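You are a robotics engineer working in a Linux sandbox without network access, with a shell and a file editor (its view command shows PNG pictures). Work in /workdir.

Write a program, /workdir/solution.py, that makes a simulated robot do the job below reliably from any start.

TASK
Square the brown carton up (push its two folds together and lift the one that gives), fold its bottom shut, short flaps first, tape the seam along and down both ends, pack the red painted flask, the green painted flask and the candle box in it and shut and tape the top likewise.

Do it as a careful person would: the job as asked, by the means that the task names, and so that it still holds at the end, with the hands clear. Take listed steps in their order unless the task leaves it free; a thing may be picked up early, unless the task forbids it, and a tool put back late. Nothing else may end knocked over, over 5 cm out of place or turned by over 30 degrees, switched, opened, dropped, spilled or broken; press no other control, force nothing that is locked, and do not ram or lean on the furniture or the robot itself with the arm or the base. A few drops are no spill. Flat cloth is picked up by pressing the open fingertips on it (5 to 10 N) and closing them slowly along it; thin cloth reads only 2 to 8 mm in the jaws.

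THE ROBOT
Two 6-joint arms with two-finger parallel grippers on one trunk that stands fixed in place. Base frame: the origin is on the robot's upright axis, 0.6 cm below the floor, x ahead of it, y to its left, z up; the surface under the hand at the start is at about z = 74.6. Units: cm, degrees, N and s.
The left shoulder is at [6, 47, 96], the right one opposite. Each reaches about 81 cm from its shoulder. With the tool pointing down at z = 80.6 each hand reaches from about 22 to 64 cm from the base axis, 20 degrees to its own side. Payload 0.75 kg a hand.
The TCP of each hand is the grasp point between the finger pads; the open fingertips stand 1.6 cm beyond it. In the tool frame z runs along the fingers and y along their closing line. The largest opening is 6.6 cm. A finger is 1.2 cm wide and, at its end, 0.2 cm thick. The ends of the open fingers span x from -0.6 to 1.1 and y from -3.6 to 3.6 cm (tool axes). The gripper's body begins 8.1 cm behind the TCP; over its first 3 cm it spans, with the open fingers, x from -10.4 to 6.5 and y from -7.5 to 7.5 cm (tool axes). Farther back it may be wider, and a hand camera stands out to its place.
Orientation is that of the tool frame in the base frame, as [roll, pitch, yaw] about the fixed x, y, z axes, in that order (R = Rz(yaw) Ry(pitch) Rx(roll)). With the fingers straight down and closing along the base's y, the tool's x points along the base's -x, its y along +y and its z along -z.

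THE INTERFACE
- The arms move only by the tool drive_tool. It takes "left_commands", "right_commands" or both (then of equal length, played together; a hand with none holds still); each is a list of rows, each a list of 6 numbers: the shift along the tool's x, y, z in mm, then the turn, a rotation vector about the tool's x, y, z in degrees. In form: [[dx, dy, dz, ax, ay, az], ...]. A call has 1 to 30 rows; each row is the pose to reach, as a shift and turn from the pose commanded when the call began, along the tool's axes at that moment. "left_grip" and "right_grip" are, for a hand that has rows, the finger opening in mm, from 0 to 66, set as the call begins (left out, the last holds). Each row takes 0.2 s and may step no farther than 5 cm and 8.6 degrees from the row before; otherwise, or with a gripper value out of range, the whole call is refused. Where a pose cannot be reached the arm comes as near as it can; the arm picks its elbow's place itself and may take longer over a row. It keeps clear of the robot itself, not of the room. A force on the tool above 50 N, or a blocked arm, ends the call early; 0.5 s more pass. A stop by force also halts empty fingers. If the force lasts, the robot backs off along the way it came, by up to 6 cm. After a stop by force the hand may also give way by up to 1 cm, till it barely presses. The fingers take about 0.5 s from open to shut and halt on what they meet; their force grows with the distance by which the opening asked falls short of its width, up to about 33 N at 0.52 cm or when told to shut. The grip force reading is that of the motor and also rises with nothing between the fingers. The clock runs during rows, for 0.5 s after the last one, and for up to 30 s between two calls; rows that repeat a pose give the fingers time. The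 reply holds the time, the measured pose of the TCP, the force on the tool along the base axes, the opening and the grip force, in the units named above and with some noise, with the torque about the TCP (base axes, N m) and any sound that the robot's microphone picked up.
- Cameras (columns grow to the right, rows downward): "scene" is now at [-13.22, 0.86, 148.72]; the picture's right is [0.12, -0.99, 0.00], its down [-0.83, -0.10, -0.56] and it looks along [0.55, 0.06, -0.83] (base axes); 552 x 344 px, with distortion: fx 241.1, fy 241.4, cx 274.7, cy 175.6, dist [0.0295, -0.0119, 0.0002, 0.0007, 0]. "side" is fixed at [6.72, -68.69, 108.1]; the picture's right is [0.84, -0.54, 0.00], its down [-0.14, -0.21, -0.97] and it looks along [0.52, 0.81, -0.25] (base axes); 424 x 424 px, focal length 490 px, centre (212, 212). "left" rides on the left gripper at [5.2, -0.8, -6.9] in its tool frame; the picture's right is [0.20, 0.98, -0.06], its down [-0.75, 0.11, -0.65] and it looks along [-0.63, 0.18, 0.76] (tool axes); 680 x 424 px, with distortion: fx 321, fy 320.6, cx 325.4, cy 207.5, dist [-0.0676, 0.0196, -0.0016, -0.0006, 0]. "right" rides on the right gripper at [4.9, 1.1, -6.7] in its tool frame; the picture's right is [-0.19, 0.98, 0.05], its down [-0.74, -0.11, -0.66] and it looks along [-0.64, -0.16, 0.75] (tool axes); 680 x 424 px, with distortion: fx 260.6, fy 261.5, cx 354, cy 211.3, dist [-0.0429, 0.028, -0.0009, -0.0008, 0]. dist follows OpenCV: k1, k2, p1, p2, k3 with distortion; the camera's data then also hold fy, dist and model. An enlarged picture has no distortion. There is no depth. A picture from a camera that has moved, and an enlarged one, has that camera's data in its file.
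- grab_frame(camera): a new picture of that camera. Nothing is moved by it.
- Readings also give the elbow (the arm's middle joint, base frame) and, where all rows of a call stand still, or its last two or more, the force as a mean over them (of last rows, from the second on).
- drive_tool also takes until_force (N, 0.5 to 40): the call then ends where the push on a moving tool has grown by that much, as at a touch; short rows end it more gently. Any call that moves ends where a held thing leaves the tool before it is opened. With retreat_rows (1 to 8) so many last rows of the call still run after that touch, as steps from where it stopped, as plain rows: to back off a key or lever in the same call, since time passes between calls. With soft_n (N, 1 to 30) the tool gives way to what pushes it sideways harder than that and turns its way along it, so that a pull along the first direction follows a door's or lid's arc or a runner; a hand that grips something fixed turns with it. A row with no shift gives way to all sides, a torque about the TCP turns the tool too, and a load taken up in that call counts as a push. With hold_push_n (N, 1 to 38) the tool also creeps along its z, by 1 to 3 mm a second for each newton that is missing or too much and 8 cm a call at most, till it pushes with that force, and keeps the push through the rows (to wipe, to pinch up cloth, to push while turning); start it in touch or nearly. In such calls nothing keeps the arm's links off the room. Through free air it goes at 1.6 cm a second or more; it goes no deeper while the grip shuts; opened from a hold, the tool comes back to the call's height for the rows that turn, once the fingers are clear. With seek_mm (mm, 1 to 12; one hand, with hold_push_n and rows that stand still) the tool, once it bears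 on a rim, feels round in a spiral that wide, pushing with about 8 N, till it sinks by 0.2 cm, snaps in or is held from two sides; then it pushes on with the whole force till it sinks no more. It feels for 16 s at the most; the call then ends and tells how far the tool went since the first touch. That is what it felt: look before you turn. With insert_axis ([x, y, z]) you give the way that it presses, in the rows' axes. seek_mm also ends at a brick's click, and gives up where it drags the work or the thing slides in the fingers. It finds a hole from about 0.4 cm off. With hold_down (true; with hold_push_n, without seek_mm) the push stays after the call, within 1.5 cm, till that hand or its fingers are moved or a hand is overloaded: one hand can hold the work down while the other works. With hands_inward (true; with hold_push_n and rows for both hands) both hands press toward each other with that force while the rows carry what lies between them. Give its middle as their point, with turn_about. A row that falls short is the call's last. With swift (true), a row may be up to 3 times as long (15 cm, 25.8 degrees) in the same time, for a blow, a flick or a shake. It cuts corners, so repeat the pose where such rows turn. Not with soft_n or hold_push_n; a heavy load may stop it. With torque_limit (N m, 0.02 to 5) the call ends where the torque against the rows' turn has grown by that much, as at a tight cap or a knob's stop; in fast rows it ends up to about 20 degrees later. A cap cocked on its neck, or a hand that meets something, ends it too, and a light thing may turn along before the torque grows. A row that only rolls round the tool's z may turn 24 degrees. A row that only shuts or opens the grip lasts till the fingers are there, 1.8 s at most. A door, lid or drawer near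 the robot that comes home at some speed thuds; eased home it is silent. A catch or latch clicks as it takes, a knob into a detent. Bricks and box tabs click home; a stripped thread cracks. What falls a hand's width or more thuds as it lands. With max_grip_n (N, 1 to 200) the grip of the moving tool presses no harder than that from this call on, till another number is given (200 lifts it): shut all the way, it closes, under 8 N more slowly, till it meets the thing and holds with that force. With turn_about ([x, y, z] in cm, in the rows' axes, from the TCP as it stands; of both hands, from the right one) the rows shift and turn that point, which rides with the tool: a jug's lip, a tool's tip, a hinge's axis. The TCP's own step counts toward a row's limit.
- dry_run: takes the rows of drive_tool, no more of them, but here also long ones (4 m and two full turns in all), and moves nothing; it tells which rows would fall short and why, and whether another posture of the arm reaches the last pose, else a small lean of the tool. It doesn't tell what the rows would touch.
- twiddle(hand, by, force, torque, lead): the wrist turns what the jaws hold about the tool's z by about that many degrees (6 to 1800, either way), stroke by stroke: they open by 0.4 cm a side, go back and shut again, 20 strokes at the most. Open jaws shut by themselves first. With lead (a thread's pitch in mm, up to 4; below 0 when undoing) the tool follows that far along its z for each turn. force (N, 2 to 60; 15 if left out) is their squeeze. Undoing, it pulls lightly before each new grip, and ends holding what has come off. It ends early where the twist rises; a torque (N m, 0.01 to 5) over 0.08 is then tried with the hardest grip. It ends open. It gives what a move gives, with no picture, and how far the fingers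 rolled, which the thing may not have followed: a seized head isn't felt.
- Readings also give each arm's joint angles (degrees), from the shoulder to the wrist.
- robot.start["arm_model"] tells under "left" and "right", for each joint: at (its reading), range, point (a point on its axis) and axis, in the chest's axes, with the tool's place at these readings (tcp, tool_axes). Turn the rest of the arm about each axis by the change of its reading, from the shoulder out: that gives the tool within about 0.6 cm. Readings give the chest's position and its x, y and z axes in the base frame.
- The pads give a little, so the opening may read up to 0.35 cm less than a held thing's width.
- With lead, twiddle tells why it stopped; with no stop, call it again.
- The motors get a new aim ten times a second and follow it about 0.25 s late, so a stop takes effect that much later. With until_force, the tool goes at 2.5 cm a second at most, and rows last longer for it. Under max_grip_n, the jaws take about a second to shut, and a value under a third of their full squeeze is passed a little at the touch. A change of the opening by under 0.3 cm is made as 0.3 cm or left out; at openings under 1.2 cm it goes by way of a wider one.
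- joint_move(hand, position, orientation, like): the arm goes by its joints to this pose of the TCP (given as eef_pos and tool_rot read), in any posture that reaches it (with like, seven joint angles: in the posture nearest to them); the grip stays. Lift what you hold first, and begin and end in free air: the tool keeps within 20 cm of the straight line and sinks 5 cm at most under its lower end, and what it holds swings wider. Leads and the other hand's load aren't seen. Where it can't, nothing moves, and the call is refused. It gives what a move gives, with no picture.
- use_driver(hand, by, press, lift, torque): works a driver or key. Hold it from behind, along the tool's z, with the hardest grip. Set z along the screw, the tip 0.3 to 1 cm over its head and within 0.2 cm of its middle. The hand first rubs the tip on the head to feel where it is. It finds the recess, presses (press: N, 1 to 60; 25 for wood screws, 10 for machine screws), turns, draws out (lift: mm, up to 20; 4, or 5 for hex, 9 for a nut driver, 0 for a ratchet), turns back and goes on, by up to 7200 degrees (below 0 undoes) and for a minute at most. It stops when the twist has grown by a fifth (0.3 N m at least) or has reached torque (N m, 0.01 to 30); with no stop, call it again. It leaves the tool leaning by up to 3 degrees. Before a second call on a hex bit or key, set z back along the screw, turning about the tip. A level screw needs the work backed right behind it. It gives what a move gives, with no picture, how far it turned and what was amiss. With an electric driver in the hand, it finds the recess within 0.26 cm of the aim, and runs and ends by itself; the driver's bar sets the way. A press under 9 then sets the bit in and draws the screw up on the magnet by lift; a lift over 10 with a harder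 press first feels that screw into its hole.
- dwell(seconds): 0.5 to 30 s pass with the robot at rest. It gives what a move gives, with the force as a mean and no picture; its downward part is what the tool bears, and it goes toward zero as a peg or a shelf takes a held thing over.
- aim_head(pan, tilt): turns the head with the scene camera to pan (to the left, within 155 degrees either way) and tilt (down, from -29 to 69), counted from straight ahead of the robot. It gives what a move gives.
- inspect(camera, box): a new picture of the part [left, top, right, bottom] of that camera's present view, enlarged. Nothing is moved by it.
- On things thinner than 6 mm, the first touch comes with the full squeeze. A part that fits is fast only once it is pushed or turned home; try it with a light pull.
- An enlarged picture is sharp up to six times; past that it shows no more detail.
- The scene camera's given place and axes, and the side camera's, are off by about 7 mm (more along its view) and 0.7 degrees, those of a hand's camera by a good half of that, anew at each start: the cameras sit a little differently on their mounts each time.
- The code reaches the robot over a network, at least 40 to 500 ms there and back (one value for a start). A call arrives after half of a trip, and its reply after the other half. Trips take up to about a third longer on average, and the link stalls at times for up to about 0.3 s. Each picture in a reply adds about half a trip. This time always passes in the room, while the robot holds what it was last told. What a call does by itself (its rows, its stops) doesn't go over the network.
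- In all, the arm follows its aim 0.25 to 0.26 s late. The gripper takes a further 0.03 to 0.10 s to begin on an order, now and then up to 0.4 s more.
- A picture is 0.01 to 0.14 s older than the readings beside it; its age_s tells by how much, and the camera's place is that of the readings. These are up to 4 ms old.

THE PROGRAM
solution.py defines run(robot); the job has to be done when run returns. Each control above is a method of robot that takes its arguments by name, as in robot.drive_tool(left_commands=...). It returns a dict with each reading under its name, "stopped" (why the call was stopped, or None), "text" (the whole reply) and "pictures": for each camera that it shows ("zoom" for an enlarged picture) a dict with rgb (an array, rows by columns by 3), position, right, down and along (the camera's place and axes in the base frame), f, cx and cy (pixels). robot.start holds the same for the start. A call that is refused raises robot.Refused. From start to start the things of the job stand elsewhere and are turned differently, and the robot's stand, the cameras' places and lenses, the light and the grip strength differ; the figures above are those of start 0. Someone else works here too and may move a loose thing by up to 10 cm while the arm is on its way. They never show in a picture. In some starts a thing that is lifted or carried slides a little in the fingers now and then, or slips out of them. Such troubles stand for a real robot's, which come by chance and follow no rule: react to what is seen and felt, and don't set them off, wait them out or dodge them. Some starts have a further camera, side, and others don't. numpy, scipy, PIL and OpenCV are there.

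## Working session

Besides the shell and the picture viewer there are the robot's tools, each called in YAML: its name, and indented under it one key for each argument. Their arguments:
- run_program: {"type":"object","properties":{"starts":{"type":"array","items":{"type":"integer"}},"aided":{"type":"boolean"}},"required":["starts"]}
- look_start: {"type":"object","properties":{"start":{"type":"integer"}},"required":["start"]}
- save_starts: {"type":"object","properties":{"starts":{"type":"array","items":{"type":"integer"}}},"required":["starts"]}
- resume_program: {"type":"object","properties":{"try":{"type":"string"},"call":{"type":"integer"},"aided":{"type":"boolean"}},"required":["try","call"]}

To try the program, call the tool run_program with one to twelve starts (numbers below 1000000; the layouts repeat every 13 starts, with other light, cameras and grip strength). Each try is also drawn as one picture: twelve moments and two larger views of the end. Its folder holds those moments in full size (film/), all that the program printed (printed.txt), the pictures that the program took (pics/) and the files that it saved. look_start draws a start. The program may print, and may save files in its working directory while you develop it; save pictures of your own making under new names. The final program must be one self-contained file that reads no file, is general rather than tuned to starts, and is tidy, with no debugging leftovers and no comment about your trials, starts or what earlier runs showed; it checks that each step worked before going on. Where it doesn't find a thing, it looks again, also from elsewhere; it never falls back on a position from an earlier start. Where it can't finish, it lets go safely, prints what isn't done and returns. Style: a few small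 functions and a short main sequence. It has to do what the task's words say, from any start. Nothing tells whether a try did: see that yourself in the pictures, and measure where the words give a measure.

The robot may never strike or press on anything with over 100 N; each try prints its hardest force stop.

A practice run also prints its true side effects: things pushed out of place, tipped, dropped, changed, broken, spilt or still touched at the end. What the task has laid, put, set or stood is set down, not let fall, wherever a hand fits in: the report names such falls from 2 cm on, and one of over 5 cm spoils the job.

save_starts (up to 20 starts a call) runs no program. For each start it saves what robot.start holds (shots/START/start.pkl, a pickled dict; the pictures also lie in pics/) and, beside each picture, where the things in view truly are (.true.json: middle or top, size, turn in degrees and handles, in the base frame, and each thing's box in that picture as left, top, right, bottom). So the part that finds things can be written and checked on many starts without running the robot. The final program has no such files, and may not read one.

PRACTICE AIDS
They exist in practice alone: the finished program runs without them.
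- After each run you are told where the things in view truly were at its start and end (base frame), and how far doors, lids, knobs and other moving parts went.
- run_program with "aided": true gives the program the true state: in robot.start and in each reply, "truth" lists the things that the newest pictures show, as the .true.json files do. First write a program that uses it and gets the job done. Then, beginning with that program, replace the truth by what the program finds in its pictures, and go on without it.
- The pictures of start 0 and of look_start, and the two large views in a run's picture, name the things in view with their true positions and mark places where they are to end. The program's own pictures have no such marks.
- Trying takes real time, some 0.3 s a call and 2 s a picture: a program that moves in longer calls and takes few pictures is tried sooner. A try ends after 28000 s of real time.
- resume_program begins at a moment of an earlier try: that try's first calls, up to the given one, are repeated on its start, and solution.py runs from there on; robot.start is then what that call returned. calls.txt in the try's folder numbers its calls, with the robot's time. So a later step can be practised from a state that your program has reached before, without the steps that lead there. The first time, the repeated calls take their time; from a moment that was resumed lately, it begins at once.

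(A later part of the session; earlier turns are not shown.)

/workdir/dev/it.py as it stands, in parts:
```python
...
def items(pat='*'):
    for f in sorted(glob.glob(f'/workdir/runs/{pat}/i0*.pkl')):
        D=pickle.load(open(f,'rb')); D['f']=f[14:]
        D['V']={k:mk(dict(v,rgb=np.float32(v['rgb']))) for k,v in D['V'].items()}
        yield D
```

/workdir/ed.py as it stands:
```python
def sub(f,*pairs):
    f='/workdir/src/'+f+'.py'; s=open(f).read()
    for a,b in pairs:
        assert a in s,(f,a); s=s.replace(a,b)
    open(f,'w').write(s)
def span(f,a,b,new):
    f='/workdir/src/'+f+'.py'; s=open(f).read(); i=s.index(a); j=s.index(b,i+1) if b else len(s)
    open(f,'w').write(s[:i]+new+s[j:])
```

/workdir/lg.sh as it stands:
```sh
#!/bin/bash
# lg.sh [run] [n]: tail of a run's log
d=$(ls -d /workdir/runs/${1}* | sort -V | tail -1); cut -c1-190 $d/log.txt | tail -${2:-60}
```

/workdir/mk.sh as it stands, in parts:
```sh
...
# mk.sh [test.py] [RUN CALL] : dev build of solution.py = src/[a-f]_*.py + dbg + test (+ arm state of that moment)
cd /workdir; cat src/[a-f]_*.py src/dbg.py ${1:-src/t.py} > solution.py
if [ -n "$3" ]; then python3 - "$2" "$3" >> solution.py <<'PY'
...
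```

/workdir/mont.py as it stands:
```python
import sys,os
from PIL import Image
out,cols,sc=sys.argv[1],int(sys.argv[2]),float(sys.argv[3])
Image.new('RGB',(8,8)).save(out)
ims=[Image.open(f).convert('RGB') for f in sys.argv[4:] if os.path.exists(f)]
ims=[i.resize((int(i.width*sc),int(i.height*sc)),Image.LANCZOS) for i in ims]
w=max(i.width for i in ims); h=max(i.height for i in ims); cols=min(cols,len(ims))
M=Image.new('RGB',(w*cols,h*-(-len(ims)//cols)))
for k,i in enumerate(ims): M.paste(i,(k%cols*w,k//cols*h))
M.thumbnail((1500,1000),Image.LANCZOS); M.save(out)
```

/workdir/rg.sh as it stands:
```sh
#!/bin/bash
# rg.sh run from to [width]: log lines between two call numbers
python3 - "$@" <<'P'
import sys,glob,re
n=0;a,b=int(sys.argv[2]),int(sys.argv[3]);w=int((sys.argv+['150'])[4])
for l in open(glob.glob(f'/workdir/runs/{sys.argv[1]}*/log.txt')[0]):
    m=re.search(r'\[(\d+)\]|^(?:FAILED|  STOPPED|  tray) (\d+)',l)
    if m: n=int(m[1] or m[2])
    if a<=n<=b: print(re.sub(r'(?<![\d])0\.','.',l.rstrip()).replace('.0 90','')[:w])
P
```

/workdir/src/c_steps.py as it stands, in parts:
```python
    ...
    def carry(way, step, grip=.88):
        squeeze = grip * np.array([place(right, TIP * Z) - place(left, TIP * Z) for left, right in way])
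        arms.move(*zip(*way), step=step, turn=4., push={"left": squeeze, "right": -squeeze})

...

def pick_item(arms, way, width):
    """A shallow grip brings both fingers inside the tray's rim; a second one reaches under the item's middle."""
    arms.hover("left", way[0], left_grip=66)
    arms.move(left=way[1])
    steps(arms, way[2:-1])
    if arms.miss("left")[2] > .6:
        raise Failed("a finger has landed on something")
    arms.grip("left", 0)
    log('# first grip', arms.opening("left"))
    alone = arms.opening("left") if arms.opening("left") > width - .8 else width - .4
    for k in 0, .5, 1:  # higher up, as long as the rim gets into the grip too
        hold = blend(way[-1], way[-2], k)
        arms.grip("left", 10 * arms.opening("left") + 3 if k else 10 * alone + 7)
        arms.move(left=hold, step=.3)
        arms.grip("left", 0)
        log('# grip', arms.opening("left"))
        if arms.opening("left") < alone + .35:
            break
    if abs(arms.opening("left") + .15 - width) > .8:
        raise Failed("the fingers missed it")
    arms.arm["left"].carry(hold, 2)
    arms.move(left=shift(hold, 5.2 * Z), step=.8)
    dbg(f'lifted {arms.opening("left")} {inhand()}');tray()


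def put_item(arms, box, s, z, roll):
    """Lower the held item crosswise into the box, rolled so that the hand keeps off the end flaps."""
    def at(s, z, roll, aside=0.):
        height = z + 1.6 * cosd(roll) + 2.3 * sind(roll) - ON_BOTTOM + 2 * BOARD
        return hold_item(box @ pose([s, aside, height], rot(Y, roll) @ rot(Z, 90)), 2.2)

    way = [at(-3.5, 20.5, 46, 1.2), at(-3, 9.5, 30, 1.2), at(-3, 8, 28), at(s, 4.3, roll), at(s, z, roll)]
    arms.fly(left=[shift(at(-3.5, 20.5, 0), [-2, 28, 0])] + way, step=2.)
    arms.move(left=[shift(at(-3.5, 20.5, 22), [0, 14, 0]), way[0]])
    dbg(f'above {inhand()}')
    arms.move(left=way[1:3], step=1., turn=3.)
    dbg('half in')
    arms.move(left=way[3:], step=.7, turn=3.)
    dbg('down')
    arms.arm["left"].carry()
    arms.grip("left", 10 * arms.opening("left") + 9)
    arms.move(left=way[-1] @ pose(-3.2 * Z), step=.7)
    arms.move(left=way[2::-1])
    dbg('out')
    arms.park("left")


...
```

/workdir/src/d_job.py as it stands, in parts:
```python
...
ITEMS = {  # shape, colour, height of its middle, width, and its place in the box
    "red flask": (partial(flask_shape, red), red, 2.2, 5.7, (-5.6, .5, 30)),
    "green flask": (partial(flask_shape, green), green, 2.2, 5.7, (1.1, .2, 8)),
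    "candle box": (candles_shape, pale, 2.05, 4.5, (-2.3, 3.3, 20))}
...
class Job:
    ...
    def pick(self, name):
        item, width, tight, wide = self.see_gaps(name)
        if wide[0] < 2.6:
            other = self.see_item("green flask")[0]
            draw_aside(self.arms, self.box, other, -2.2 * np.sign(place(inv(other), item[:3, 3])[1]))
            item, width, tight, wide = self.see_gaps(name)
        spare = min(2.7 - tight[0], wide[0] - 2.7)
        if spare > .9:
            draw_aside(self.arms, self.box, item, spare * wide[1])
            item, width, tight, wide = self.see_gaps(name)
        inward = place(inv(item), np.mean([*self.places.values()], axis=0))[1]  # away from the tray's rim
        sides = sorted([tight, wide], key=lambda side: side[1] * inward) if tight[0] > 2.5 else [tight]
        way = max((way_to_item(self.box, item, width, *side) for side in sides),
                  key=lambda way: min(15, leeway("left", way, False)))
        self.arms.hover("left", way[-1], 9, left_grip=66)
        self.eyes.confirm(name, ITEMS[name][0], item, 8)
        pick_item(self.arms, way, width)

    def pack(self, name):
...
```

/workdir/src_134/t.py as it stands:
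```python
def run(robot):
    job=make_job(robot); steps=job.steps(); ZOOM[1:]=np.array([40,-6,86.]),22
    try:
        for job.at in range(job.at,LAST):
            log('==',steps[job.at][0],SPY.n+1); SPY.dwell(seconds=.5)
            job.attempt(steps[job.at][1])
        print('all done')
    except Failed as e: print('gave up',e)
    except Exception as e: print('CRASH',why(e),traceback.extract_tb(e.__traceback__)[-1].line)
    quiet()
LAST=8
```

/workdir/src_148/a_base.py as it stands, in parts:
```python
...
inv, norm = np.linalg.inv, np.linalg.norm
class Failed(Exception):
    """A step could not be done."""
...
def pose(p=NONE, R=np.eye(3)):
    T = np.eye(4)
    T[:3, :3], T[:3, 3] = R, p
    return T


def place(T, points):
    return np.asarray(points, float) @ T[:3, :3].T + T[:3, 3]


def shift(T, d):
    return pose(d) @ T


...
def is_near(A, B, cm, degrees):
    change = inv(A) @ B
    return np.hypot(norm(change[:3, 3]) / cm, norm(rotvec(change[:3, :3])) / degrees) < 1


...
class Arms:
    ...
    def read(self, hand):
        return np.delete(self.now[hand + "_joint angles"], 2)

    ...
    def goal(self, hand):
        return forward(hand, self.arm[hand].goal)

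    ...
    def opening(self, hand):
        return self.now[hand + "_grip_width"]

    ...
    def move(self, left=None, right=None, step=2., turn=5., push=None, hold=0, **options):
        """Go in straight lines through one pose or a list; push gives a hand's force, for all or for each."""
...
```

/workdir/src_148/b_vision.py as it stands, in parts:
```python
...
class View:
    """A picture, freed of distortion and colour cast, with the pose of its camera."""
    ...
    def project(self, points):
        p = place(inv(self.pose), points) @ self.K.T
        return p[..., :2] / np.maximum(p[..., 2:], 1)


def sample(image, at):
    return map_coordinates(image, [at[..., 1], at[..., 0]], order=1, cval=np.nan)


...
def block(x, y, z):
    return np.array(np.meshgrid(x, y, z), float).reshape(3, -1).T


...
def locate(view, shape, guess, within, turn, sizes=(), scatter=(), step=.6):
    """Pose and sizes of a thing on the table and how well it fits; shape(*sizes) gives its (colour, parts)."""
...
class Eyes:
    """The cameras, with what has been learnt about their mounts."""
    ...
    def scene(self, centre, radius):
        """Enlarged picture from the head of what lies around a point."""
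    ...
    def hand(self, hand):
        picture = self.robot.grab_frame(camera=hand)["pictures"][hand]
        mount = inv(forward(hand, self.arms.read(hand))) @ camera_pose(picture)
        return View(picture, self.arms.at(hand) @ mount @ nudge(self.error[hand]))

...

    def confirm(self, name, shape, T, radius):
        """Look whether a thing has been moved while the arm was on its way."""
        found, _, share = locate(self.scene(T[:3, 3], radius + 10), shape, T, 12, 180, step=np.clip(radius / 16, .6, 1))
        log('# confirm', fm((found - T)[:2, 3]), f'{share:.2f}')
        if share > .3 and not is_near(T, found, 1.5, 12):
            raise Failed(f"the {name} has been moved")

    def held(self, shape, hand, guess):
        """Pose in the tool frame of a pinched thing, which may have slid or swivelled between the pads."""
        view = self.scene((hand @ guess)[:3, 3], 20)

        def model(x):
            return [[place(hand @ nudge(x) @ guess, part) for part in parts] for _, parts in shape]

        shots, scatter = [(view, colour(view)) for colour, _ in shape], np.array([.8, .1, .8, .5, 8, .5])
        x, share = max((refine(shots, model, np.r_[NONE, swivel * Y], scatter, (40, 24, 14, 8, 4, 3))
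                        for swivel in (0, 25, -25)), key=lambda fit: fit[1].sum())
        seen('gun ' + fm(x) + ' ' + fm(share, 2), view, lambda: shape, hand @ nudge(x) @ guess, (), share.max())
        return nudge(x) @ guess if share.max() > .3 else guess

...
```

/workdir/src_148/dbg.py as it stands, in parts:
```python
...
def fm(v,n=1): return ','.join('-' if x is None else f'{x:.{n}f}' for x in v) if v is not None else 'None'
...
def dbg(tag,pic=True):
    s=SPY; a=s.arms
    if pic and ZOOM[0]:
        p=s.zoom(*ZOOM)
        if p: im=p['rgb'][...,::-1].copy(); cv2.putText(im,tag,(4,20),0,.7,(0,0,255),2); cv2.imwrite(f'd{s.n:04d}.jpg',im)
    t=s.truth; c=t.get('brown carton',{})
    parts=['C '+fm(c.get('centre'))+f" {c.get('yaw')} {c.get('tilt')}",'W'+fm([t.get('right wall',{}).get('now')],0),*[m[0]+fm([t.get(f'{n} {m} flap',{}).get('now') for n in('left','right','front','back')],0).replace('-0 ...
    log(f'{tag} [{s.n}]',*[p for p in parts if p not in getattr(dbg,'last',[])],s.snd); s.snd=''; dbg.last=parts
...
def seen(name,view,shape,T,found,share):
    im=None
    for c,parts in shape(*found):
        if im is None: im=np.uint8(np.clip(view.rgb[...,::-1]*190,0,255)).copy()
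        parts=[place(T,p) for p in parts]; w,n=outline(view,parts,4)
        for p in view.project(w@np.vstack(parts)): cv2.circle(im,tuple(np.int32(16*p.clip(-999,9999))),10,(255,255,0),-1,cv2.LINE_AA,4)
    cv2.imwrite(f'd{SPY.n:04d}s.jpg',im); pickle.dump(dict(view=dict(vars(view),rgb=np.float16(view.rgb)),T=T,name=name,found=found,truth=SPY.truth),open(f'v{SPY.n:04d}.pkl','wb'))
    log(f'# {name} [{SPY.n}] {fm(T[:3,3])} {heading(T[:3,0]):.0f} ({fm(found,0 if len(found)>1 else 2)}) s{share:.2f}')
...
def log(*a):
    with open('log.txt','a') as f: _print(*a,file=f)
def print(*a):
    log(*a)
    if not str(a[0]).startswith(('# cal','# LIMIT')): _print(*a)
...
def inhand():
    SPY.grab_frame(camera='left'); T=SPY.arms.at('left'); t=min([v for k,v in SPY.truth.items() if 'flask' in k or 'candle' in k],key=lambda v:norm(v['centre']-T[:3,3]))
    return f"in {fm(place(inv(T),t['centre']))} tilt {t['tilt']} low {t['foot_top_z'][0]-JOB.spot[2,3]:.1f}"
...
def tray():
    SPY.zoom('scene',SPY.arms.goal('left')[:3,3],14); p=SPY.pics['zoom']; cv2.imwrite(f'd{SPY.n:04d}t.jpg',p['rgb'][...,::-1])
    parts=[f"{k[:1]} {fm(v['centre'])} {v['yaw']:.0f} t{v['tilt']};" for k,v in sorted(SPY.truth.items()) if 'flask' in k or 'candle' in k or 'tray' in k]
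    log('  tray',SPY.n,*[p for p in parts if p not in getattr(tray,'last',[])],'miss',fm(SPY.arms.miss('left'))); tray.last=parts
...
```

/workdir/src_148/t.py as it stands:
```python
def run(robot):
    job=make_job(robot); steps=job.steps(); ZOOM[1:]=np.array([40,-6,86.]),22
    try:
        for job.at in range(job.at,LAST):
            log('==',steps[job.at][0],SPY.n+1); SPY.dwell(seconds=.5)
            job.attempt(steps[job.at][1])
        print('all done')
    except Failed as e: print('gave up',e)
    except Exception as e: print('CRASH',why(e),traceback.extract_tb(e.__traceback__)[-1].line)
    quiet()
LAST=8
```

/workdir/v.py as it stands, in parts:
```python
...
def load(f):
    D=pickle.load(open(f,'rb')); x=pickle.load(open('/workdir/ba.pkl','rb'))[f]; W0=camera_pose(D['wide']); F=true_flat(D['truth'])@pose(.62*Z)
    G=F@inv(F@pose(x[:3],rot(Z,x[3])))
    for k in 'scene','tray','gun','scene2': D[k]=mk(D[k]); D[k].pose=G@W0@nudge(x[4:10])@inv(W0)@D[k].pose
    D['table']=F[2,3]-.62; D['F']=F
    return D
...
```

resume_program:
  try: "150_start161"
  call: 250
  aided: true

```text
start 161: the program ran to its end; ended at 663 s after 38 calls; force stops 0; side effects: gift red is still touched; picture: runs/163_start161/film.png
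truly, at the start (base frame, cm): brown carton middle [47.4, 0.3, 75.0], turned -85.0 degrees; red painted flask middle [43.1, 28.6, 76.9], turned 75.0 degrees; brown carton inside top [43.5, 0.0, 82.7], turned -85.0 degrees; green painted flask middle [51.6, 26.0, 76.9], turned 78.0 degrees; candle box middle [60.5, 27.0, 76.8], turned -13.0 degrees; brown carton left bottom flap middle [39.2, 2.1, 75.7], turned to 0.0 degrees (shut 90.0, open 0.0); brown carton front bottom flap middle [39.1, -0.4, 75.0], turned to 0.0 degrees (shut 90.0, open 0.0); brown carton back bottom flap middle [40.5, -15.4, 75.9], turned to 0.0 degrees (shut 90.0, open 0.0); brown carton left wall middle [47.2, 2.8, 75.7], turned to 2.0 degrees (shut 90.0, open 0.0); brown carton right bottom flap middle [41.1, -17.8, 75.3], turned to -0.0 degrees (shut 90.0, open 0.0); brown carton back wall middle [48.8, -14.6, 75.9], turned to 178.0 degrees (shut 90.0, open 0.0); brown carton right wall middle [49.1, -17.1, 75.3], turned to 2.0 degrees (shut 90.0, open 0.0); brown carton left top flap middle [55.1, 3.6, 75.7], turned to 0.0 degrees (shut 90.0, open 0.0); brown carton front top flap middle [55.8, 1.1, 75.0], turned to 0.0 degrees (shut 90.0, open 0.0); order tray middle [52.5, 26.0, 75.7], turned -92.0 degrees; brown carton back top flap middle [57.2, -13.8, 75.9], turned to 0.0 degrees (shut 90.0, open 0.0)
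truly, at the end (base frame, cm): brown carton middle [45.7, 3.7, 79.6], turned -36.0 degrees; red painted flask middle [43.6, 25.5, 76.9], turned 76.0 degrees; brown carton inside top [41.1, -2.5, 75.6], turned -36.0 degrees; green painted flask middle [51.6, 26.0, 76.9], turned 78.0 degrees; candle box middle [60.5, 27.0, 76.8], turned -13.0 degrees; order tray middle [52.5, 26.0, 75.7], turned -92.0 degrees; brown carton front top flap middle [45.7, 3.7, 88.0], turned to -0.0 degrees (shut 90.0, open 0.0); brown carton left wall middle [33.2, 3.3, 79.6], turned to 87.4 degrees (shut 90.0, open 0.0); brown carton front bottom flap middle [43.4, 0.6, 75.0], turned to 90.2 degrees (shut 90.0, open 0.0); brown carton left bottom flap middle [36.3, 1.2, 75.4], turned to 89.8 degrees (shut 90.0, open 0.0); brown carton left top flap middle [33.2, 3.3, 87.6], turned to 0.0 degrees (shut 90.0, open 0.0); checked cloth middle [71.2, 51.7, 76.9], its own corners [[77.9, 51.4, 77.9], [76.7, 43.9, 75.0], [77.3, 45.8, 77.7], [67.1, 62.6, 74.9]], 22% lying open; brown carton back bottom flap middle [39.4, -6.0, 75.0], turned to 90.2 degrees (shut 90.0, open 0.0); brown carton right bottom flap middle [46.4, -6.6, 75.4], turned to 89.8 degrees (shut 90.0, open 0.0); brown carton right wall middle [49.6, -8.8, 79.6], turned to 87.4 degrees (shut 90.0, open 0.0); brown carton back wall middle [37.1, -9.1, 79.6], turned to 92.6 degrees (shut 90.0, open 0.0)
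truly, parts that move: brown carton left bottom flap turns from 90 (shut) to 0 (open) degrees: 0 at the start, 0 to 93.6 on the way, 89.8 at the end; brown carton front bottom flap turns from 90 (shut) to 0 (open) degrees: 0 at the start, -0.5 to 90.4 on the way, 90.2 at the end; brown carton back bottom flap turns from 90 (shut) to 0 (open) degrees: 0 at the start, -9.4 to 90.4 on the way, 90.2 at the end; brown carton left wall turns from 90 (shut) to 0 (open) degrees: 2 at the start, 2 to 135 on the way, 87.4 at the end; brown carton right bottom flap turns from 90 (shut) to 0 (open) degrees: -0 at the start, -0.1 to 96.9 on the way, 89.8 at the end; brown carton back wall turns from 90 (shut) to 0 (open) degrees: 178 at the start, 45 to 178 on the way, 92.6 at the end; brown carton right wall turns from 90 (shut) to 0 (open) degrees: 2 at the start, 2 to 135 on the way, 87.4 at the end; brown carton left top flap turns from 90 (shut) to 0 (open) degrees: 0 at the start, 0 to 0 on the way, 0 at the end
gave up 93 pick>pick_item the fingers missed it
```

```bash
cd /workdir && ./lg.sh 163 40; python3 mont.py /tmp/a.png 3 .7 runs/162*/d*h.jpg runs/163*/d*h.jpg
```

```text
  jm left 62 0.0,0.0,0.0,0.0,0.0,0.0 moved 0.1,-0.1,0.0,-0.1,0.0,0.0 other 0.0
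  jm right 63 0.0,0.0,0.0,0.0,0.0,0.0 moved 0.0,0.0,0.0,0.0,0.0,0.1 other 0.0
# box [65] 41.3,-3.1,84.2 143 (88,-49,1,1) s0.95
# red flask [67] 43.4,28.2,77.1 73 (-0.01) s0.54
# green flask [69] 51.9,25.5,77.1 77 (-0.01) s0.42
# candle box [71] 60.7,26.4,76.9 -14 (-0.00) s0.99
# gaps 3.4,9.0
# confirm -0.0,-0.0 0.55
  tray 77 c 60.5,27.0,76.8 -13 t0; g 51.6,26.0,76.9 78 t0; o 52.5,26.0,75.7 -92 t0; r 43.8,25.7,76.9 74 t0; miss -0.2,-0.0,-0.4
  tray 79 miss 0.1,0.0,-0.2
  tray 81 miss 0.0,0.0,-0.2
  tray 83 miss -0.1,-0.1,-0.2
  tray 85 r 43.5,25.6,76.9 77 t0; miss -0.1,-0.0,-0.2
grip 0 4.4 tips in item 3.8,-0.5,0.2 [12.1, 5.6, 3.2]
# first grip 4.4
  tray 88 miss -0.1,-0.0,-0.2
grip 59.41867656367735 5.9 tips in item 3.8,-0.5,0.2 [12.1, 5.6, 3.2]
  tray 92 r 43.6,25.5,76.9 76 t0; miss 0.1,0.0,-0.2
grip 0 4.36 tips in item 4.0,-0.5,-0.6 [12.1, 5.6, 3.2]
# grip 4.36
gave up 93 pick>pick_item the fingers missed it
```

View /tmp/a.png

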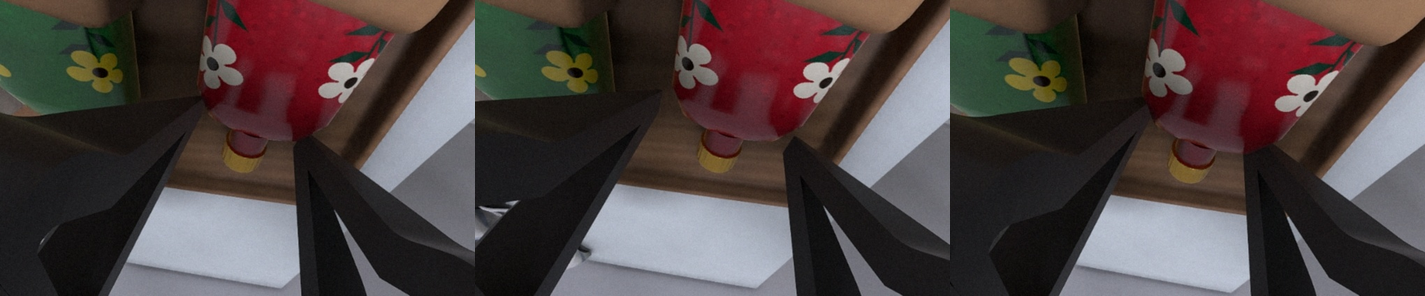

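```bash
cd /workdir && grep -l "has been moved" runs/*/printed.txt | tr '\n' ' '; grep -h "has been moved" runs/*/printed.txt | cut -c1-100; echo; grep "Trying again" runs/*/printed.txt | sed 's/.printed.txt:Trying again//' | cut -c6-130
```

```text
runs/134_start142/printed.txt Trying again at 713 s: the green flask has been moved.

134_start137 at 540 s: the place is out of reach.
134_start138 at 322 s: the fingers missed the flap.
134_start138 at 391 s: the fingers missed the flap.
134_start138 at 459 s: the fingers missed the flap.
134_start142 at 713 s: the green flask has been moved.
134_start146 at 890 s: the fingers missed it.
134_start147 at 108 s: the place is out of reach.
134_start147 at 209 s: the place is out of reach.
134_start147 at 311 s: the place is out of reach.
139_start138 at 333 s: the fingers missed the flap.
139_start138 at 402 s: the fingers missed the flap.
139_start138 at 472 s: the fingers missed the flap.
146_start147 at 171 s: stopped in row 5 (right hand): the force on the tool passed its limit at 50 N (the readings are from a
146_start147 at 200 s: stopped in row 5 (right hand): the force on the tool passed its limit at 52 N (the readings are from a
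146_start147 at 229 s: stopped in row 8 (right hand): the force on the tool passed its limit at 50 N (the readings are from a
149_start160 at 699 s: the fingers missed it.
150_start161 at 662 s: the fingers missed it.
150_start166 at 382 s: the carton does not stay square.
150_start166 at 472 s: stopped in row 14 (left hand): the force on the tool passed its limit at 50 N (the readings are from a
150_start166 at 602 s: stopped in row 14 (left hand): the force on the tool passed its limit at 50 N (the readings are from a
150_start166 at 642 s: stopped in row 9 (left hand): the force on the tool passed its limit at 50 N (the readings are from af
151_start166 at 363 s: the carton does not stay square.
```

```bash
cd /workdir && python3 - <<'E'
exec(open('ed.py').read())
span('b_vision','    def confirm(','    def held(','''    def confirm(self, name, shape, T, radius):
        """Look whether a thing has been moved while the arm was on its way."""
        found, _, share = locate(self.scene(T[:3, 3], radius + 10), shape, T, 12, 180, step=np.clip(radius / 16, .6, 1))
        log('# confirm', fm((found - T)[:2, 3]), f'{share:.2f}')
        if share > .3 and not is_near(T, found, 1.5, 12):
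            raise Failed(f"the {name} has been moved")

    def off_middle(self, shape, item):
        """How far an item between the left fingers lies, along its length, from where it was."""
        T = item @ pose(place(inv(item), self.arms.at("left")[:3, 3]) * Y)
        view = self.hand("left")
        found, _, share = locate(view, shape, T, 4.2, 0)
        seen_grip(view, shape, T, found, share)
        return abs(place(inv(T), found[:3, 3])[0])

''')
sub('c_steps',('''def pick_item(arms, way, width):''','''def grip_item(arms, way, width):'''),
('''    arms.arm["left"].carry(hold, 2)
    arms.move(left=shift(hold, 5.2 * Z), step=.8)
    dbg(f'lifted {arms.opening("left")} {inhand()}');tray()
''',''),
('''    """Lower the held item crosswise into the box, rolled so that the hand keeps off the end flaps."""''',
 '''    """Lift the gripped item and lower it crosswise into the box, rolled so that the hand keeps off the end flaps."""'''),
('''    way = [at(-3.5, 20.5, 46, 1.2),''','''    arms.arm["left"].carry(arms.goal("left"), 2)
    arms.move(left=shift(arms.goal("left"), 5.2 * Z), step=.8)
    dbg(f'lifted {arms.opening("left")} {inhand()}');tray()
    way = [at(-3.5, 20.5, 46, 1.2),'''))
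sub('d_job',('''        pick_item(self.arms, way, width)
''','''        grip_item(self.arms, way, width)
        if self.eyes.off_middle(ITEMS[name][0], item) > 99:
            raise Failed("the fingers hold it off its middle")
'''))
open('src/dbg.py','a').write('''def seen_grip(view,shape,T,found,share):
    n,t=min([(k,v) for k,v in SPY.truth.items() if 'flask' in k or 'candle' in k],key=lambda v:norm(v[1]['centre']-T[:3,3]))
    pickle.dump(dict(view=dict(vars(view),rgb=np.float16(view.rgb)),T=T,name=n,t=t),open(f'g{SPY.n:04d}.pkl','wb'))
    seen('ingrip '+fm(place(inv(T),found[:3,3]))+' true '+fm(place(inv(T),t['centre'])),view,shape,found,(),share)
''')
E
./mk.sh src/t.py
```

```text
(no output)
```

run_program:
  starts: [146,160,166,138]
  aided: true

```text
start 146: the program ran to its end; ended at 1298 s after 530 calls; force stops 0; side effects: none; picture: runs/164_start146/film.png
truly, at the start (base frame, cm): brown carton middle [36.8, -0.4, 73.7], turned -70.0 degrees; red painted flask middle [43.4, 27.8, 75.6], turned 83.0 degrees; brown carton inside top [33.1, -1.8, 81.4], turned -70.0 degrees; green painted flask middle [35.7, 29.8, 75.6], turned 89.0 degrees; candle box middle [51.8, 26.7, 75.6], turned 76.0 degrees; order tray middle [42.5, 28.7, 74.4], turned -101.0 degrees; checked cloth middle [53.4, 56.0, 75.6], its own corners [[60.1, 56.7, 76.6], [60.1, 49.0, 73.7], [60.4, 51.1, 76.4], [47.7, 66.0, 73.6]], 22% lying open; brown carton left bottom flap middle [28.4, -0.8, 74.4], turned to 0.0 degrees (shut 90.0, open 0.0); brown carton front bottom flap middle [28.9, -3.3, 73.7], turned to 0.0 degrees (shut 90.0, open 0.0); brown carton left wall middle [35.9, 2.0, 74.4], turned to 2.0 degrees (shut 90.0, open 0.0); brown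 carton back bottom flap middle [34.1, -17.4, 74.6], turned to 0.0 degrees (shut 90.0, open 0.0); brown carton left top flap middle [43.4, 4.7, 74.4], turned to 0.0 degrees (shut 90.0, open 0.0); brown carton back wall middle [41.9, -14.5, 74.6], turned to 178.0 degrees (shut 90.0, open 0.0); brown carton front top flap middle [44.6, 2.5, 73.7], turned to 0.0 degrees (shut 90.0, open 0.0); brown carton right bottom flap middle [35.3, -19.6, 74.0], turned to -0.0 degrees (shut 90.0, open 0.0); brown carton right wall middle [42.8, -16.9, 74.0], turned to 2.0 degrees (shut 90.0, open 0.0)
truly, at the end (base frame, cm): brown carton middle [44.6, 3.9, 78.3], turned -39.0 degrees; red painted flask middle [45.8, -6.1, 75.8], turned -125.0 degrees; brown carton inside top [39.8, -2.0, 74.3], turned -39.0 degrees; green painted flask middle [39.7, -1.2, 75.5], turned -127.0 degrees; candle box middle [40.4, -5.8, 77.5], turned 58.0 degrees; order tray middle [42.5, 28.6, 74.4], turned -100.0 degrees; checked cloth middle [53.4, 56.0, 75.6], its own corners [[60.1, 56.7, 76.6], [60.1, 49.0, 73.7], [60.4, 51.1, 76.4], [47.7, 66.0, 73.6]], 22% lying open
truly, parts that move: brown carton left bottom flap turns from 90 (shut) to 0 (open) degrees: 0 at the start, 0 to 95.3 on the way, 89.7 at the end; brown carton front bottom flap turns from 90 (shut) to 0 (open) degrees: 0 at the start, -0.9 to 90.5 on the way, 90 at the end; brown carton left wall turns from 90 (shut) to 0 (open) degrees: 2 at the start, 2 to 135 on the way, 87.4 at the end; brown carton back bottom flap turns from 90 (shut) to 0 (open) degrees: 0 at the start, -9.7 to 90.3 on the way, 90 at the end; brown carton left top flap turns from 90 (shut) to 0 (open) degrees: 0 at the start, -1.8 to 98.7 on the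 way, 90 at the end; brown carton back wall turns from 90 (shut) to 0 (open) degrees: 178 at the start, 45 to 178 on the way, 92.6 at the end; brown carton front top flap turns from 90 (shut) to 0 (open) degrees: 0 at the start, -2.4 to 90.5 on the way, 90.3 at the end; brown carton right bottom flap turns from 90 (shut) to 0 (open) degrees: -0 at the start, -0.1 to 97.9 on the way, 89.7 at the end
all done

start 160: the program ran to its end; ended at 1448 s after 636 calls; force stops 0; side effects: none; picture: runs/164_start160/film.png
truly, at the start (base frame, cm): brown carton middle [39.0, -6.2, 73.9], turned -105.0 degrees; red painted flask middle [34.0, 25.3, 75.7], turned 82.0 degrees; brown carton inside top [35.1, -5.2, 81.6], turned -105.0 degrees; green painted flask middle [41.3, 22.8, 75.7], turned -95.0 degrees; candle box middle [48.1, 21.1, 75.9], turned 86.0 degrees; order tray middle [41.4, 21.7, 74.6], turned -103.0 degrees; brown carton left bottom flap middle [31.9, -1.7, 74.6], turned to 0.0 degrees (shut 90.0, open 0.0); brown carton left wall middle [39.6, -3.8, 74.6], turned to 2.0 degrees (shut 90.0, open 0.0); brown carton front bottom flap middle [30.9, -4.1, 73.9], turned to 0.0 degrees (shut 90.0, open 0.0); brown carton back bottom flap middle [27.0, -18.6, 74.8], turned to 0.0 degrees (shut 90.0, open 0.0); brown carton back wall middle [35.2, -20.7, 74.8], turned to 178.0 degrees (shut 90.0, open 0.0); brown carton left top flap middle [47.3, -5.8, 74.6], turned to 0.0 degrees (shut 90.0, open 0.0); brown carton front top flap middle [47.1, -8.3, 73.9], turned to 0.0 degrees (shut 90.0, open 0.0); brown carton back top flap middle [43.3, -22.8, 74.8], turned to 0.0 degrees (shut 90.0, open 0.0); checked cloth middle [58.3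, 49.1, 75.8], its own corners [[65.0, 49.1, 76.8], [64.2, 41.5, 73.9], [64.7, 43.5, 76.6], [53.6, 59.7, 73.8]], 22% lying open
truly, at the end (base frame, cm): brown carton middle [36.4, -9.4, 78.5], turned 144.0 degrees; red painted flask middle [46.3, -6.4, 75.9], turned -121.0 degrees; brown carton inside top [40.9, -3.2, 74.5], turned 144.0 degrees; green painted flask middle [40.1, -2.2, 75.8], turned 57.0 degrees; candle box middle [42.9, -4.4, 79.0], turned 56.0 degrees; order tray middle [40.0, 22.1, 74.6], turned -103.0 degrees; checked cloth middle [58.3, 49.1, 75.8], its own corners [[65.0, 49.1, 76.8], [64.2, 41.5, 73.9], [64.7, 43.5, 76.6], [53.6, 59.7, 73.8]], 22% lying open
truly, parts that move: brown carton left bottom flap turns from 90 (shut) to 0 (open) degrees: 0 at the start, 0 to 94.6 on the way, 89.7 at the end; brown carton left wall turns from 90 (shut) to 0 (open) degrees: 2 at the start, 2 to 135 on the way, 87.8 at the end; brown carton front bottom flap turns from 90 (shut) to 0 (open) degrees: 0 at the start, -1.1 to 90.5 on the way, 90 at the end; brown carton back bottom flap turns from 90 (shut) to 0 (open) degrees: 0 at the start, -10 to 90.3 on the way, 90 at the end; brown carton back wall turns from 90 (shut) to 0 (open) degrees: 178 at the start, 45 to 178 on the way, 92.2 at the end; brown carton left top flap turns from 90 (shut) to 0 (open) degrees: 0 at the start, 0 to 94.8 on the way, 90 at the end; brown carton front top flap turns from 90 (shut) to 0 (open) degrees: 0 at the start, -99.1 to 90.3 on the way, 90.3 at the end; brown carton back top flap turns from 90 (shut) to 0 (open) degrees: 0 at the start, -1.3 to 90.5 on the way, 90.3 at the end
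# another strip 0 0 1 True
all done

start 166: the program ran to its end; ended at 1367 s after 613 calls; force stops 4, the hardest at 50 N; side effects: none; picture: runs/164_start166/film.png
truly, at the start (base frame, cm): brown carton middle [41.9, -7.1, 73.8], turned -88.0 degrees; red painted flask middle [36.4, 18.4, 75.8], turned 90.0 degrees; brown carton inside top [38.0, -7.3, 81.5], turned -88.0 degrees; green painted flask middle [45.2, 17.8, 75.8], turned -101.0 degrees; candle box middle [54.1, 17.4, 75.6], turned 82.0 degrees; order tray middle [45.1, 18.8, 74.5], turned -93.0 degrees; brown carton left bottom flap middle [33.9, -4.9, 74.5], turned to 0.0 degrees (shut 90.0, open 0.0); brown carton front bottom flap middle [33.6, -7.4, 73.8], turned to 0.0 degrees (shut 90.0, open 0.0); brown carton back bottom flap middle [34.1, -22.4, 74.7], turned to 0.0 degrees (shut 90.0, open 0.0); brown carton left wall middle [41.9, -4.6, 74.5], turned to 2.0 degrees (shut 90.0, open 0.0); brown carton right bottom flap middle [34.6, -24.9, 74.1], turned to -0.0 degrees (shut 90.0, open 0.0); brown carton back wall middle [42.5, -22.1, 74.7], turned to 178.0 degrees (shut 90.0, open 0.0); brown carton left top flap middle [49.8, -4.3, 74.5], turned to 0.0 degrees (shut 90.0, open 0.0); brown carton right wall middle [42.6, -24.6, 74.1], turned to 2.0 degrees (shut 90.0, open 0.0); brown carton front top flap middle [50.3, -6.8, 73.8], turned to 0.0 degrees (shut 90.0, open 0.0); brown carton back top flap middle [50.9, -21.8, 74.7], turned to 0.0 degrees (shut 90.0, open 0.0)
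truly, at the end (base frame, cm): brown carton middle [45.5, 3.3, 78.4], turned -34.0 degrees; red painted flask middle [45.8, -6.2, 76.0], turned 59.0 degrees; brown carton inside top [41.2, -3.0, 74.4], turned -34.0 degrees; green painted flask middle [41.0, -2.5, 75.8], turned -128.0 degrees; candle box middle [43.8, -4.5, 78.9], turned 51.0 degrees; order tray middle [44.9, 18.8, 74.5], turned -93.0 degrees
truly, parts that move: brown carton left bottom flap turns from 90 (shut) to 0 (open) degrees: 0 at the start, 0 to 94.4 on the way, 89.7 at the end; brown carton front bottom flap turns from 90 (shut) to 0 (open) degrees: 0 at the start, -0.6 to 90.6 on the way, 90 at the end; brown carton back bottom flap turns from 90 (shut) to 0 (open) degrees: 0 at the start, -9.1 to 90.3 on the way, 90 at the end; brown carton left wall turns from 90 (shut) to 0 (open) degrees: 2 at the start, 2 to 135 on the way, 88.8 at the end; brown carton right bottom flap turns from 90 (shut) to 0 (open) degrees: -0 at the start, -0.1 to 98.2 on the way, 89.7 at the end; brown carton back wall turns from 90 (shut) to 0 (open) degrees: 178 at the start, 45 to 178 on the way, 91.2 at the end; brown carton left top flap turns from 90 (shut) to 0 (open) degrees: 0 at the start, -4.1 to 99.1 on the way, 90 at the end; brown carton right wall turns from 90 (shut) to 0 (open) degrees: 2 at the start, 2 to 135 on the way, 88.8 at the end
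FAILED 489 take_gun>take>sight the tape gun has turned in the fingers
FAILED 511 shut>attempt>retreat the hands can't be drawn back
Trying again at 1156 s: the hands can't be drawn back.
all done

start 138: the program ran to its end; ended at 1116 s after 526 calls; force stops 0; side effects: none; picture: runs/164_start138/film.png
truly, at the start (base frame, cm): brown carton middle [47.0, -7.4, 74.0], turned -95.0 degrees; red painted flask middle [42.3, 24.7, 76.0], turned 86.0 degrees; brown carton inside top [43.0, -7.0, 81.7], turned -95.0 degrees; green painted flask middle [50.5, 26.2, 76.0], turned -99.0 degrees; candle box middle [59.6, 25.7, 75.9], turned 111.0 degrees; order tray middle [51.3, 25.8, 74.7], turned -90.0 degrees; brown carton left bottom flap middle [39.2, -4.2, 74.7], turned to 0.0 degrees (shut 90.0, open 0.0); brown carton front bottom flap middle [38.6, -6.7, 74.0], turned to 0.0 degrees (shut 90.0, open 0.0); brown carton back bottom flap middle [37.4, -21.6, 74.9], turned to 0.0 degrees (shut 90.0, open 0.0); brown carton right bottom flap middle [37.5, -24.1, 74.3], turned to -0.0 degrees (shut 90.0, open 0.0); brown carton left wall middle [47.2, -4.9, 74.7], turned to 2.0 degrees (shut 90.0, open 0.0); brown carton back wall middle [45.7, -22.3, 74.9], turned to 178.0 degrees (shut 90.0, open 0.0); brown carton right wall middle [45.5, -24.8, 74.3], turned to 2.0 degrees (shut 90.0, open 0.0); brown carton left top flap middle [55.2, -5.6, 74.7], turned to 0.0 degrees (shut 90.0, open 0.0); brown carton front top flap middle [55.3, -8.1, 74.0], turned to 0.0 degrees (shut 90.0, open 0.0); brown carton back top flap middle [54.1, -23.0, 74.9], turned to 0.0 degrees (shut 90.0, open 0.0)
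truly, at the end (base frame, cm): brown carton middle [45.0, 4.1, 78.6], turned -33.0 degrees; red painted flask middle [46.5, -5.6, 76.2], turned 59.0 degrees; brown carton inside top [40.9, -2.4, 74.6], turned -33.0 degrees; green painted flask middle [40.4, -2.3, 76.1], turned -123.0 degrees; candle box middle [42.6, -3.9, 79.4], turned 54.0 degrees; order tray middle [50.7, 25.8, 74.7], turned -91.0 degrees
truly, parts that move: brown carton left bottom flap turns from 90 (shut) to 0 (open) degrees: 0 at the start, 0 to 92.7 on the way, 89.7 at the end; brown carton front bottom flap turns from 90 (shut) to 0 (open) degrees: 0 at the start, 0 to 90.4 on the way, 90 at the end; brown carton back bottom flap turns from 90 (shut) to 0 (open) degrees: 0 at the start, -11.1 to 90.3 on the way, 90 at the end; brown carton right bottom flap turns from 90 (shut) to 0 (open) degrees: -0 at the start, -0 to 94.5 on the way, 89.7 at the end; brown carton left wall turns from 90 (shut) to 0 (open) degrees: 2 at the start, 2 to 135 on the way, 87.7 at the end; brown carton back wall turns from 90 (shut) to 0 (open) degrees: 178 at the start, 45 to 178 on the way, 92.3 at the end; brown carton right wall turns from 90 (shut) to 0 (open) degrees: 2 at the start, 2 to 135 on the way, 87.7 at the end; brown carton left top flap turns from 90 (shut) to 0 (open) degrees: 0 at the start, -1.5 to 97.1 on the way, 90 at the end
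all done
```

```bash
cd /workdir && grep -h -E 'ingrip' runs/164*/log.txt | cut -c1-120; grep -h -E '^(short|off)' runs/164*/log.txt | sed 's/\.0 90//; s/ l-\?[0-9].*//' | cut -c1-70 | paste - - - - | sed 's/short//g; s/\[[0-9]*\]//g; s/\t/|/g'; ./rg.sh 164_start166 476 535 170
```

```text
# ingrip -0.6,-0.6,0.0 true -0.1,-0.3,-0.3 [304] 41.6,24.4,76.3 84 () s0.02
# ingrip 1.4,0.2,0.0 true -0.0,0.4,-0.3 [345] 49.0,25.1,76.3 -99 () s0.08
# ingrip 0.4,-0.0,0.0 true -0.1,-0.3,-0.2 [384] 58.1,25.9,76.1 109 () s0.15
# ingrip 1.4,0.3,0.0 true -0.2,0.4,-0.1 [302] 44.7,29.1,75.7 81 () s0.15
# ingrip -0.1,-0.1,0.0 true -0.4,0.0,-0.1 [345] 34.7,29.7,75.7 86 () s0.06
# ingrip -0.1,-0.1,0.0 true -0.0,0.2,0.1 [386] 51.1,26.9,75.5 73 () s0.18
# ingrip -0.4,-0.2,0.0 true -0.5,-0.3,-0.2 [401] 30.9,25.4,75.9 84 () s0.15
# ingrip 0.2,0.1,0.0 true 0.4,0.2,-0.1 [455] 40.6,23.3,75.9 -91 () s0.27
# ingrip -0.8,-0.2,0.0 true -0.6,-0.2,0.1 [495] 46.7,21.2,75.8 86 () s0.23
# ingrip -0.1,-0.1,0.0 true -0.6,-0.3,0.1 [313] 38.1,18.8,75.7 88 () s0.41
# ingrip 1.9,1.1,0.0 true 0.5,0.5,0.1 [363] 44.6,16.7,75.7 -97 () s0.09
# ingrip 0.7,0.1,0.0 true -0.8,-0.3,0.0 [402] 53.0,19.0,75.6 83 () s0.15
  C 46.2,1.6,86.0 146 W88 b49,86,0,0|  C 46.2,1.5,86.0 146 b91,94,0,-1|off  C 46.2,1.6,86.0 142 W87 b46,52,0,-1|  C 46.2,1.4,86.0 142 b91,94,0,-1
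  C 45.2,4.3,78.6 -33 t88,49,0,-51|  t95,93,0,-51|off  t52,47,0,-51|  t97,92,0,-51
  C 45.1,1.5,85.7 145 b52,87,1,0 t0,0,1,1|  C 45.2,1.3,85.7 145 W88 b94,94,1,-1 t0,0,0,1|off  C 45.0,1.3,85.7 144 W87 b49,53,0,-1|  C 45.0,1.1,85.7 143 W88 b95,98,0,-1
  C 44.7,3.8,78.3 -39 t88,55,0,-54|  C 44.7,3.9,78.3 -39 t95,95,0,-54|off  t54,50,0,-54|  t99,95,0,-54
  C 45.2,0.8,85.9 145 W87 b52,86,0,-1 t0,0,0,1|  C 45.3,0.4,85.9 144 W88 b93,93,0,-2 t0,0,0,2|off  C 44.7,0.8,85.9 143 W87 b47,51,0,-2 t0,0,0,1|  C 44.7,0.7,85.9 143 W88 b95,95,0,-2
  t53,89,-52,-1|  t94,95,-52,-1|off  t48,53,-52,-1|  t94,97,-52,-1
  C 44.7,0.6,85.8 142 W90 b52,88,1,0 t0,0,1,0|  C 44.7,0.6,85.8 143 W89 b93,93,1,0 t0,0,1,1|off  b47,52,1,0 t0,0,0,1|  C 44.7,0.5,85.8 143 b92,98,1,0
  t88,51,0,-51|  t96,93,0,-51|off  t54,47,0,-51|  t99,93,0,-51
# box [478] 41.8,-2.3,82.8 146 (89,90,90,90) s.82
== tape 478
# tape gun [480] 43.6,-44.2,76.4 51 () s.85
# confirm -.0,.0 .96
# gun 2.1,-.0,1.8,.0,24.8,-.0 .19,.84 [489] 60.3,-9.1,102.5 55 () s.84
# grip change -1.1,.0,-2.5 -.0,-24.8,.0
FAILED 489 take_gun>take>sight the tape gun has turned in the fingers
failed [490] C 45.5,3.3,78.4 -34 l-.5,-.3,.2 r.3,.2,.4 slip -1.4,-.1,-3.1 1 g2.17
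  jm right 491 .0,.0,.0,.0,.0,.0 moved .0,.0,.1,.2,-.1,.0 other .0
  STOPPED 496 stopped in row 7 (right hand): the force on the tool passed its limit at 50 N (the readings are from after the stop); the commande
  jm right 497 .0,.0,.0,.0,.0,.0 moved .0,.0,-.1,.0,-.1,.0 other .0
  STOPPED 501 stopped in row 7 (right hand): the force on the tool passed its limit at 50 N (the readings are from after the stop); the commande
  jm right 502 .0,.0,.0,.0,.0,.0 moved .1,.0,-.1,.0,-.1,.0 other .1
  STOPPED 506 stopped in row 7 (right hand): the force on the tool passed its limit at 50 N (the readings are from after the stop); the commande
  jm right 507 .0,.0,.0,.0,.0,.0 moved .0,.1,.0,.3,.0,-.2 other .0
  STOPPED 511 stopped in row 7 (right hand): the force on the tool passed its limit at 50 N (the readings are from after the stop); the commande
FAILED 511 shut>attempt>retreat the hands can't be drawn back
failed [512] t90,90,86,85 l-.5,-.3,.5 r1.4,-.5,3.0 slip -1.7,.4,-2.1 -1 g2.2
  jm left 513 .0,.0,.0,.0,.0,.0 moved .0,.0,.0,.0,.0,.0 other .1
  jm right 515 .0,.0,.0,.0,.0,.0 moved .0,.0,.0,.2,.0,-.2 other .1
Trying again at 1156 s: the hands can't be drawn back.
# box [527] 41.7,-2.4,82.8 147 (89,48,51,87) s.85
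long 1 flat [532] t90,90,90,48 l-.2,.0,-.1 r-.0,-.1,.3
```

```bash
cd /workdir && python3 mont.py /tmp/a.png 4 .6 $(for g in runs/164*/g0*.pkl; do echo $g | sed 's/g0\([0-9]*\).pkl/d0\1s.jpg/'; done)
```

```text
(no output)
```

View /tmp/a.png

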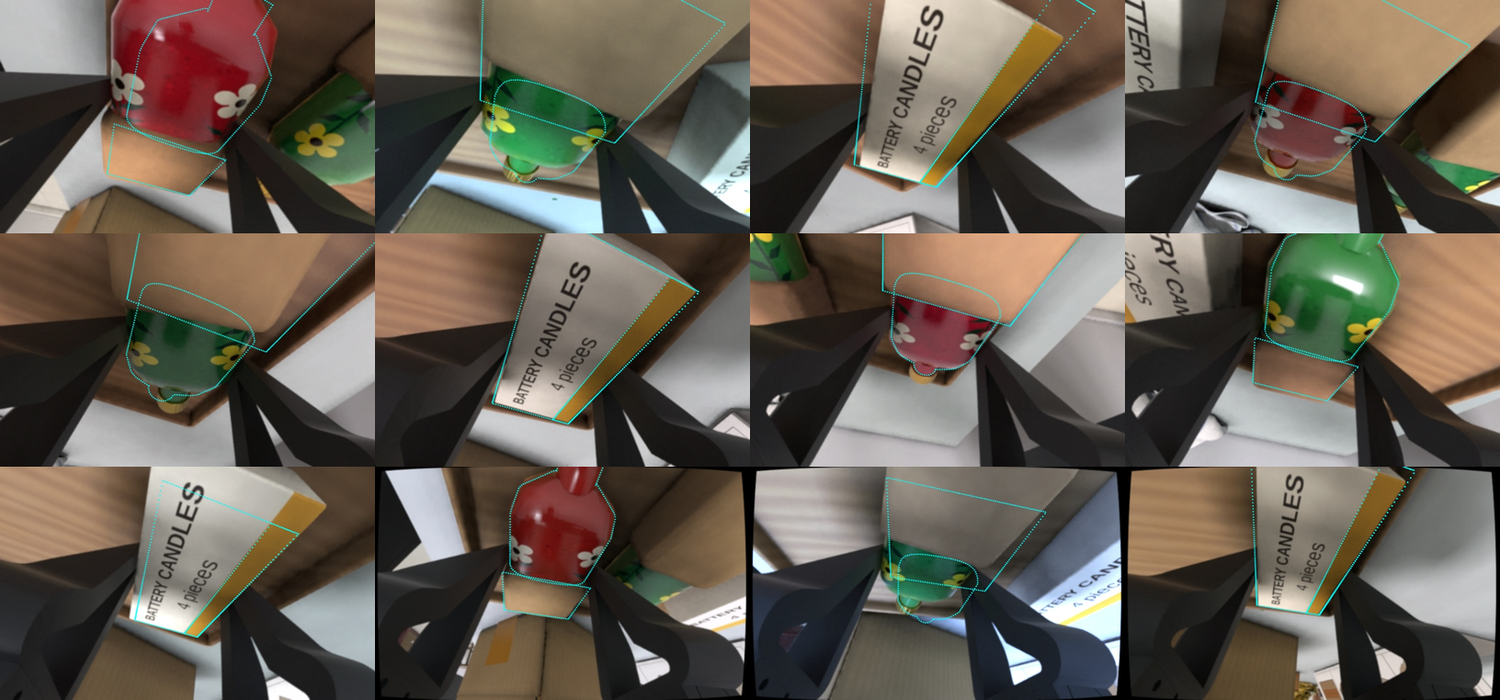

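```bash
cd /workdir && python3 - <<'E'
exec(open('ed.py').read())
span('b_vision','    def off_middle(','    def held(','''    def slid_by(self, shape, item):
        """How far an item between the left fingers lies, along its length, from where it was."""
        (colour, (part, *_)), view = shape()[0], self.hand("left")
        x, aside = np.arange(-9, 9, .25), place(inv(item), self.arms.at("left")[:3, 3])[1]
        ridge = place(item, block(x, [part[:, 1].mean() + aside], [part[:, 2].max()]))
        shows = np.nan_to_num(sample(colour(view), view.project(ridge)) - .4)
        fits = {d: shows[abs(x - d - part[:, 0].mean()) < np.ptp(part[:, 0]) / 2].mean() for d in x[abs(x) < 5]}
        seen_grip(view, item, max(fits, key=fits.get), max(fits.values()))
        return abs(max(fits, key=fits.get)) if max(fits.values()) > .2 else 0

''')
sub('d_job',('self.eyes.off_middle(ITEMS[name][0], item) > 99','self.eyes.slid_by(ITEMS[name][0], item) > 1.8'))
span('dbg','def seen_grip(',None,'''def seen_grip(view,T,d,share):
    n,t=min([(k,v) for k,v in SPY.truth.items() if 'flask' in k or 'candle' in k],key=lambda v:norm(v[1]['centre']-T[:3,3]))
    pickle.dump(dict(view=dict(vars(view),rgb=np.float16(view.rgb)),T=T@pose(place(inv(T),SPY.arms.at("left")[:3,3])*Y),name=n,t=t),open(f'g{SPY.n:04d}.pkl','wb'))
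    log(f'# ingrip {n[:3]} {d} s{share:.2f} true',fm(place(inv(T),t['centre'])))
''')
E
cat > tg.py <<'E'
import glob,pickle,types
exec(open('src/a_base.py').read()+open('src/b_vision.py').read())
for f in sorted(glob.glob('runs/*/g0*.pkl')):
    D=pickle.load(open(f,'rb')); v=View.__new__(View); vars(v).update(D['view']); v.rgb=np.float32(v.rgb)
    shape={'red':partial(flask_shape,red),'gre':partial(flask_shape,green),'can':candles_shape}[D['name'][:3]]
    e=types.SimpleNamespace(hand=lambda h:v,arms=types.SimpleNamespace(at=lambda h:D['T'])); out=[]
    seen_grip=lambda view,T,d,s: out.append(f'{d:5.2f} s{s:.2f}')
    for d in 0,3,-3: Eyes.slid_by(e,shape,D['T']@pose(-d*X))
    print(f[5:17],D['name'][:3],'true %5.1f'%place(inv(D['T']),D['t']['centre'])[0],*out)
E
python3 tg.py
```

```text
164_start138 red true  -0.1 -0.50 s0.59  2.25 s0.59 -3.75 s0.59
164_start138 gre true  -0.0 -1.00 s0.60  2.00 s0.60 -4.00 s0.60
164_start138 can true  -0.1  0.00 s0.54  3.00 s0.54 -3.00 s0.54
164_start146 red true  -0.2 -1.25 s0.11  1.75 s0.11 -4.25 s0.11
164_start146 gre true  -0.4 -1.25 s0.52  1.75 s0.52 -4.25 s0.52
164_start146 can true  -0.0  0.00 s0.52  3.00 s0.52 -3.00 s0.52
164_start160 red true  -0.5 -1.00 s0.47  2.00 s0.47 -4.00 s0.47
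164_start160 gre true   0.4  0.25 s0.54  3.25 s0.54 -2.75 s0.54
164_start160 can true  -0.6 -0.75 s0.50  2.25 s0.50 -3.75 s0.50
164_start166 red true  -0.6 -0.50 s0.53  2.50 s0.53 -3.50 s0.53
164_start166 gre true   0.5 -1.25 s0.60  1.75 s0.60 -4.25 s0.60
164_start166 can true  -0.8  0.50 s0.52  3.50 s0.52 -2.50 s0.52
```

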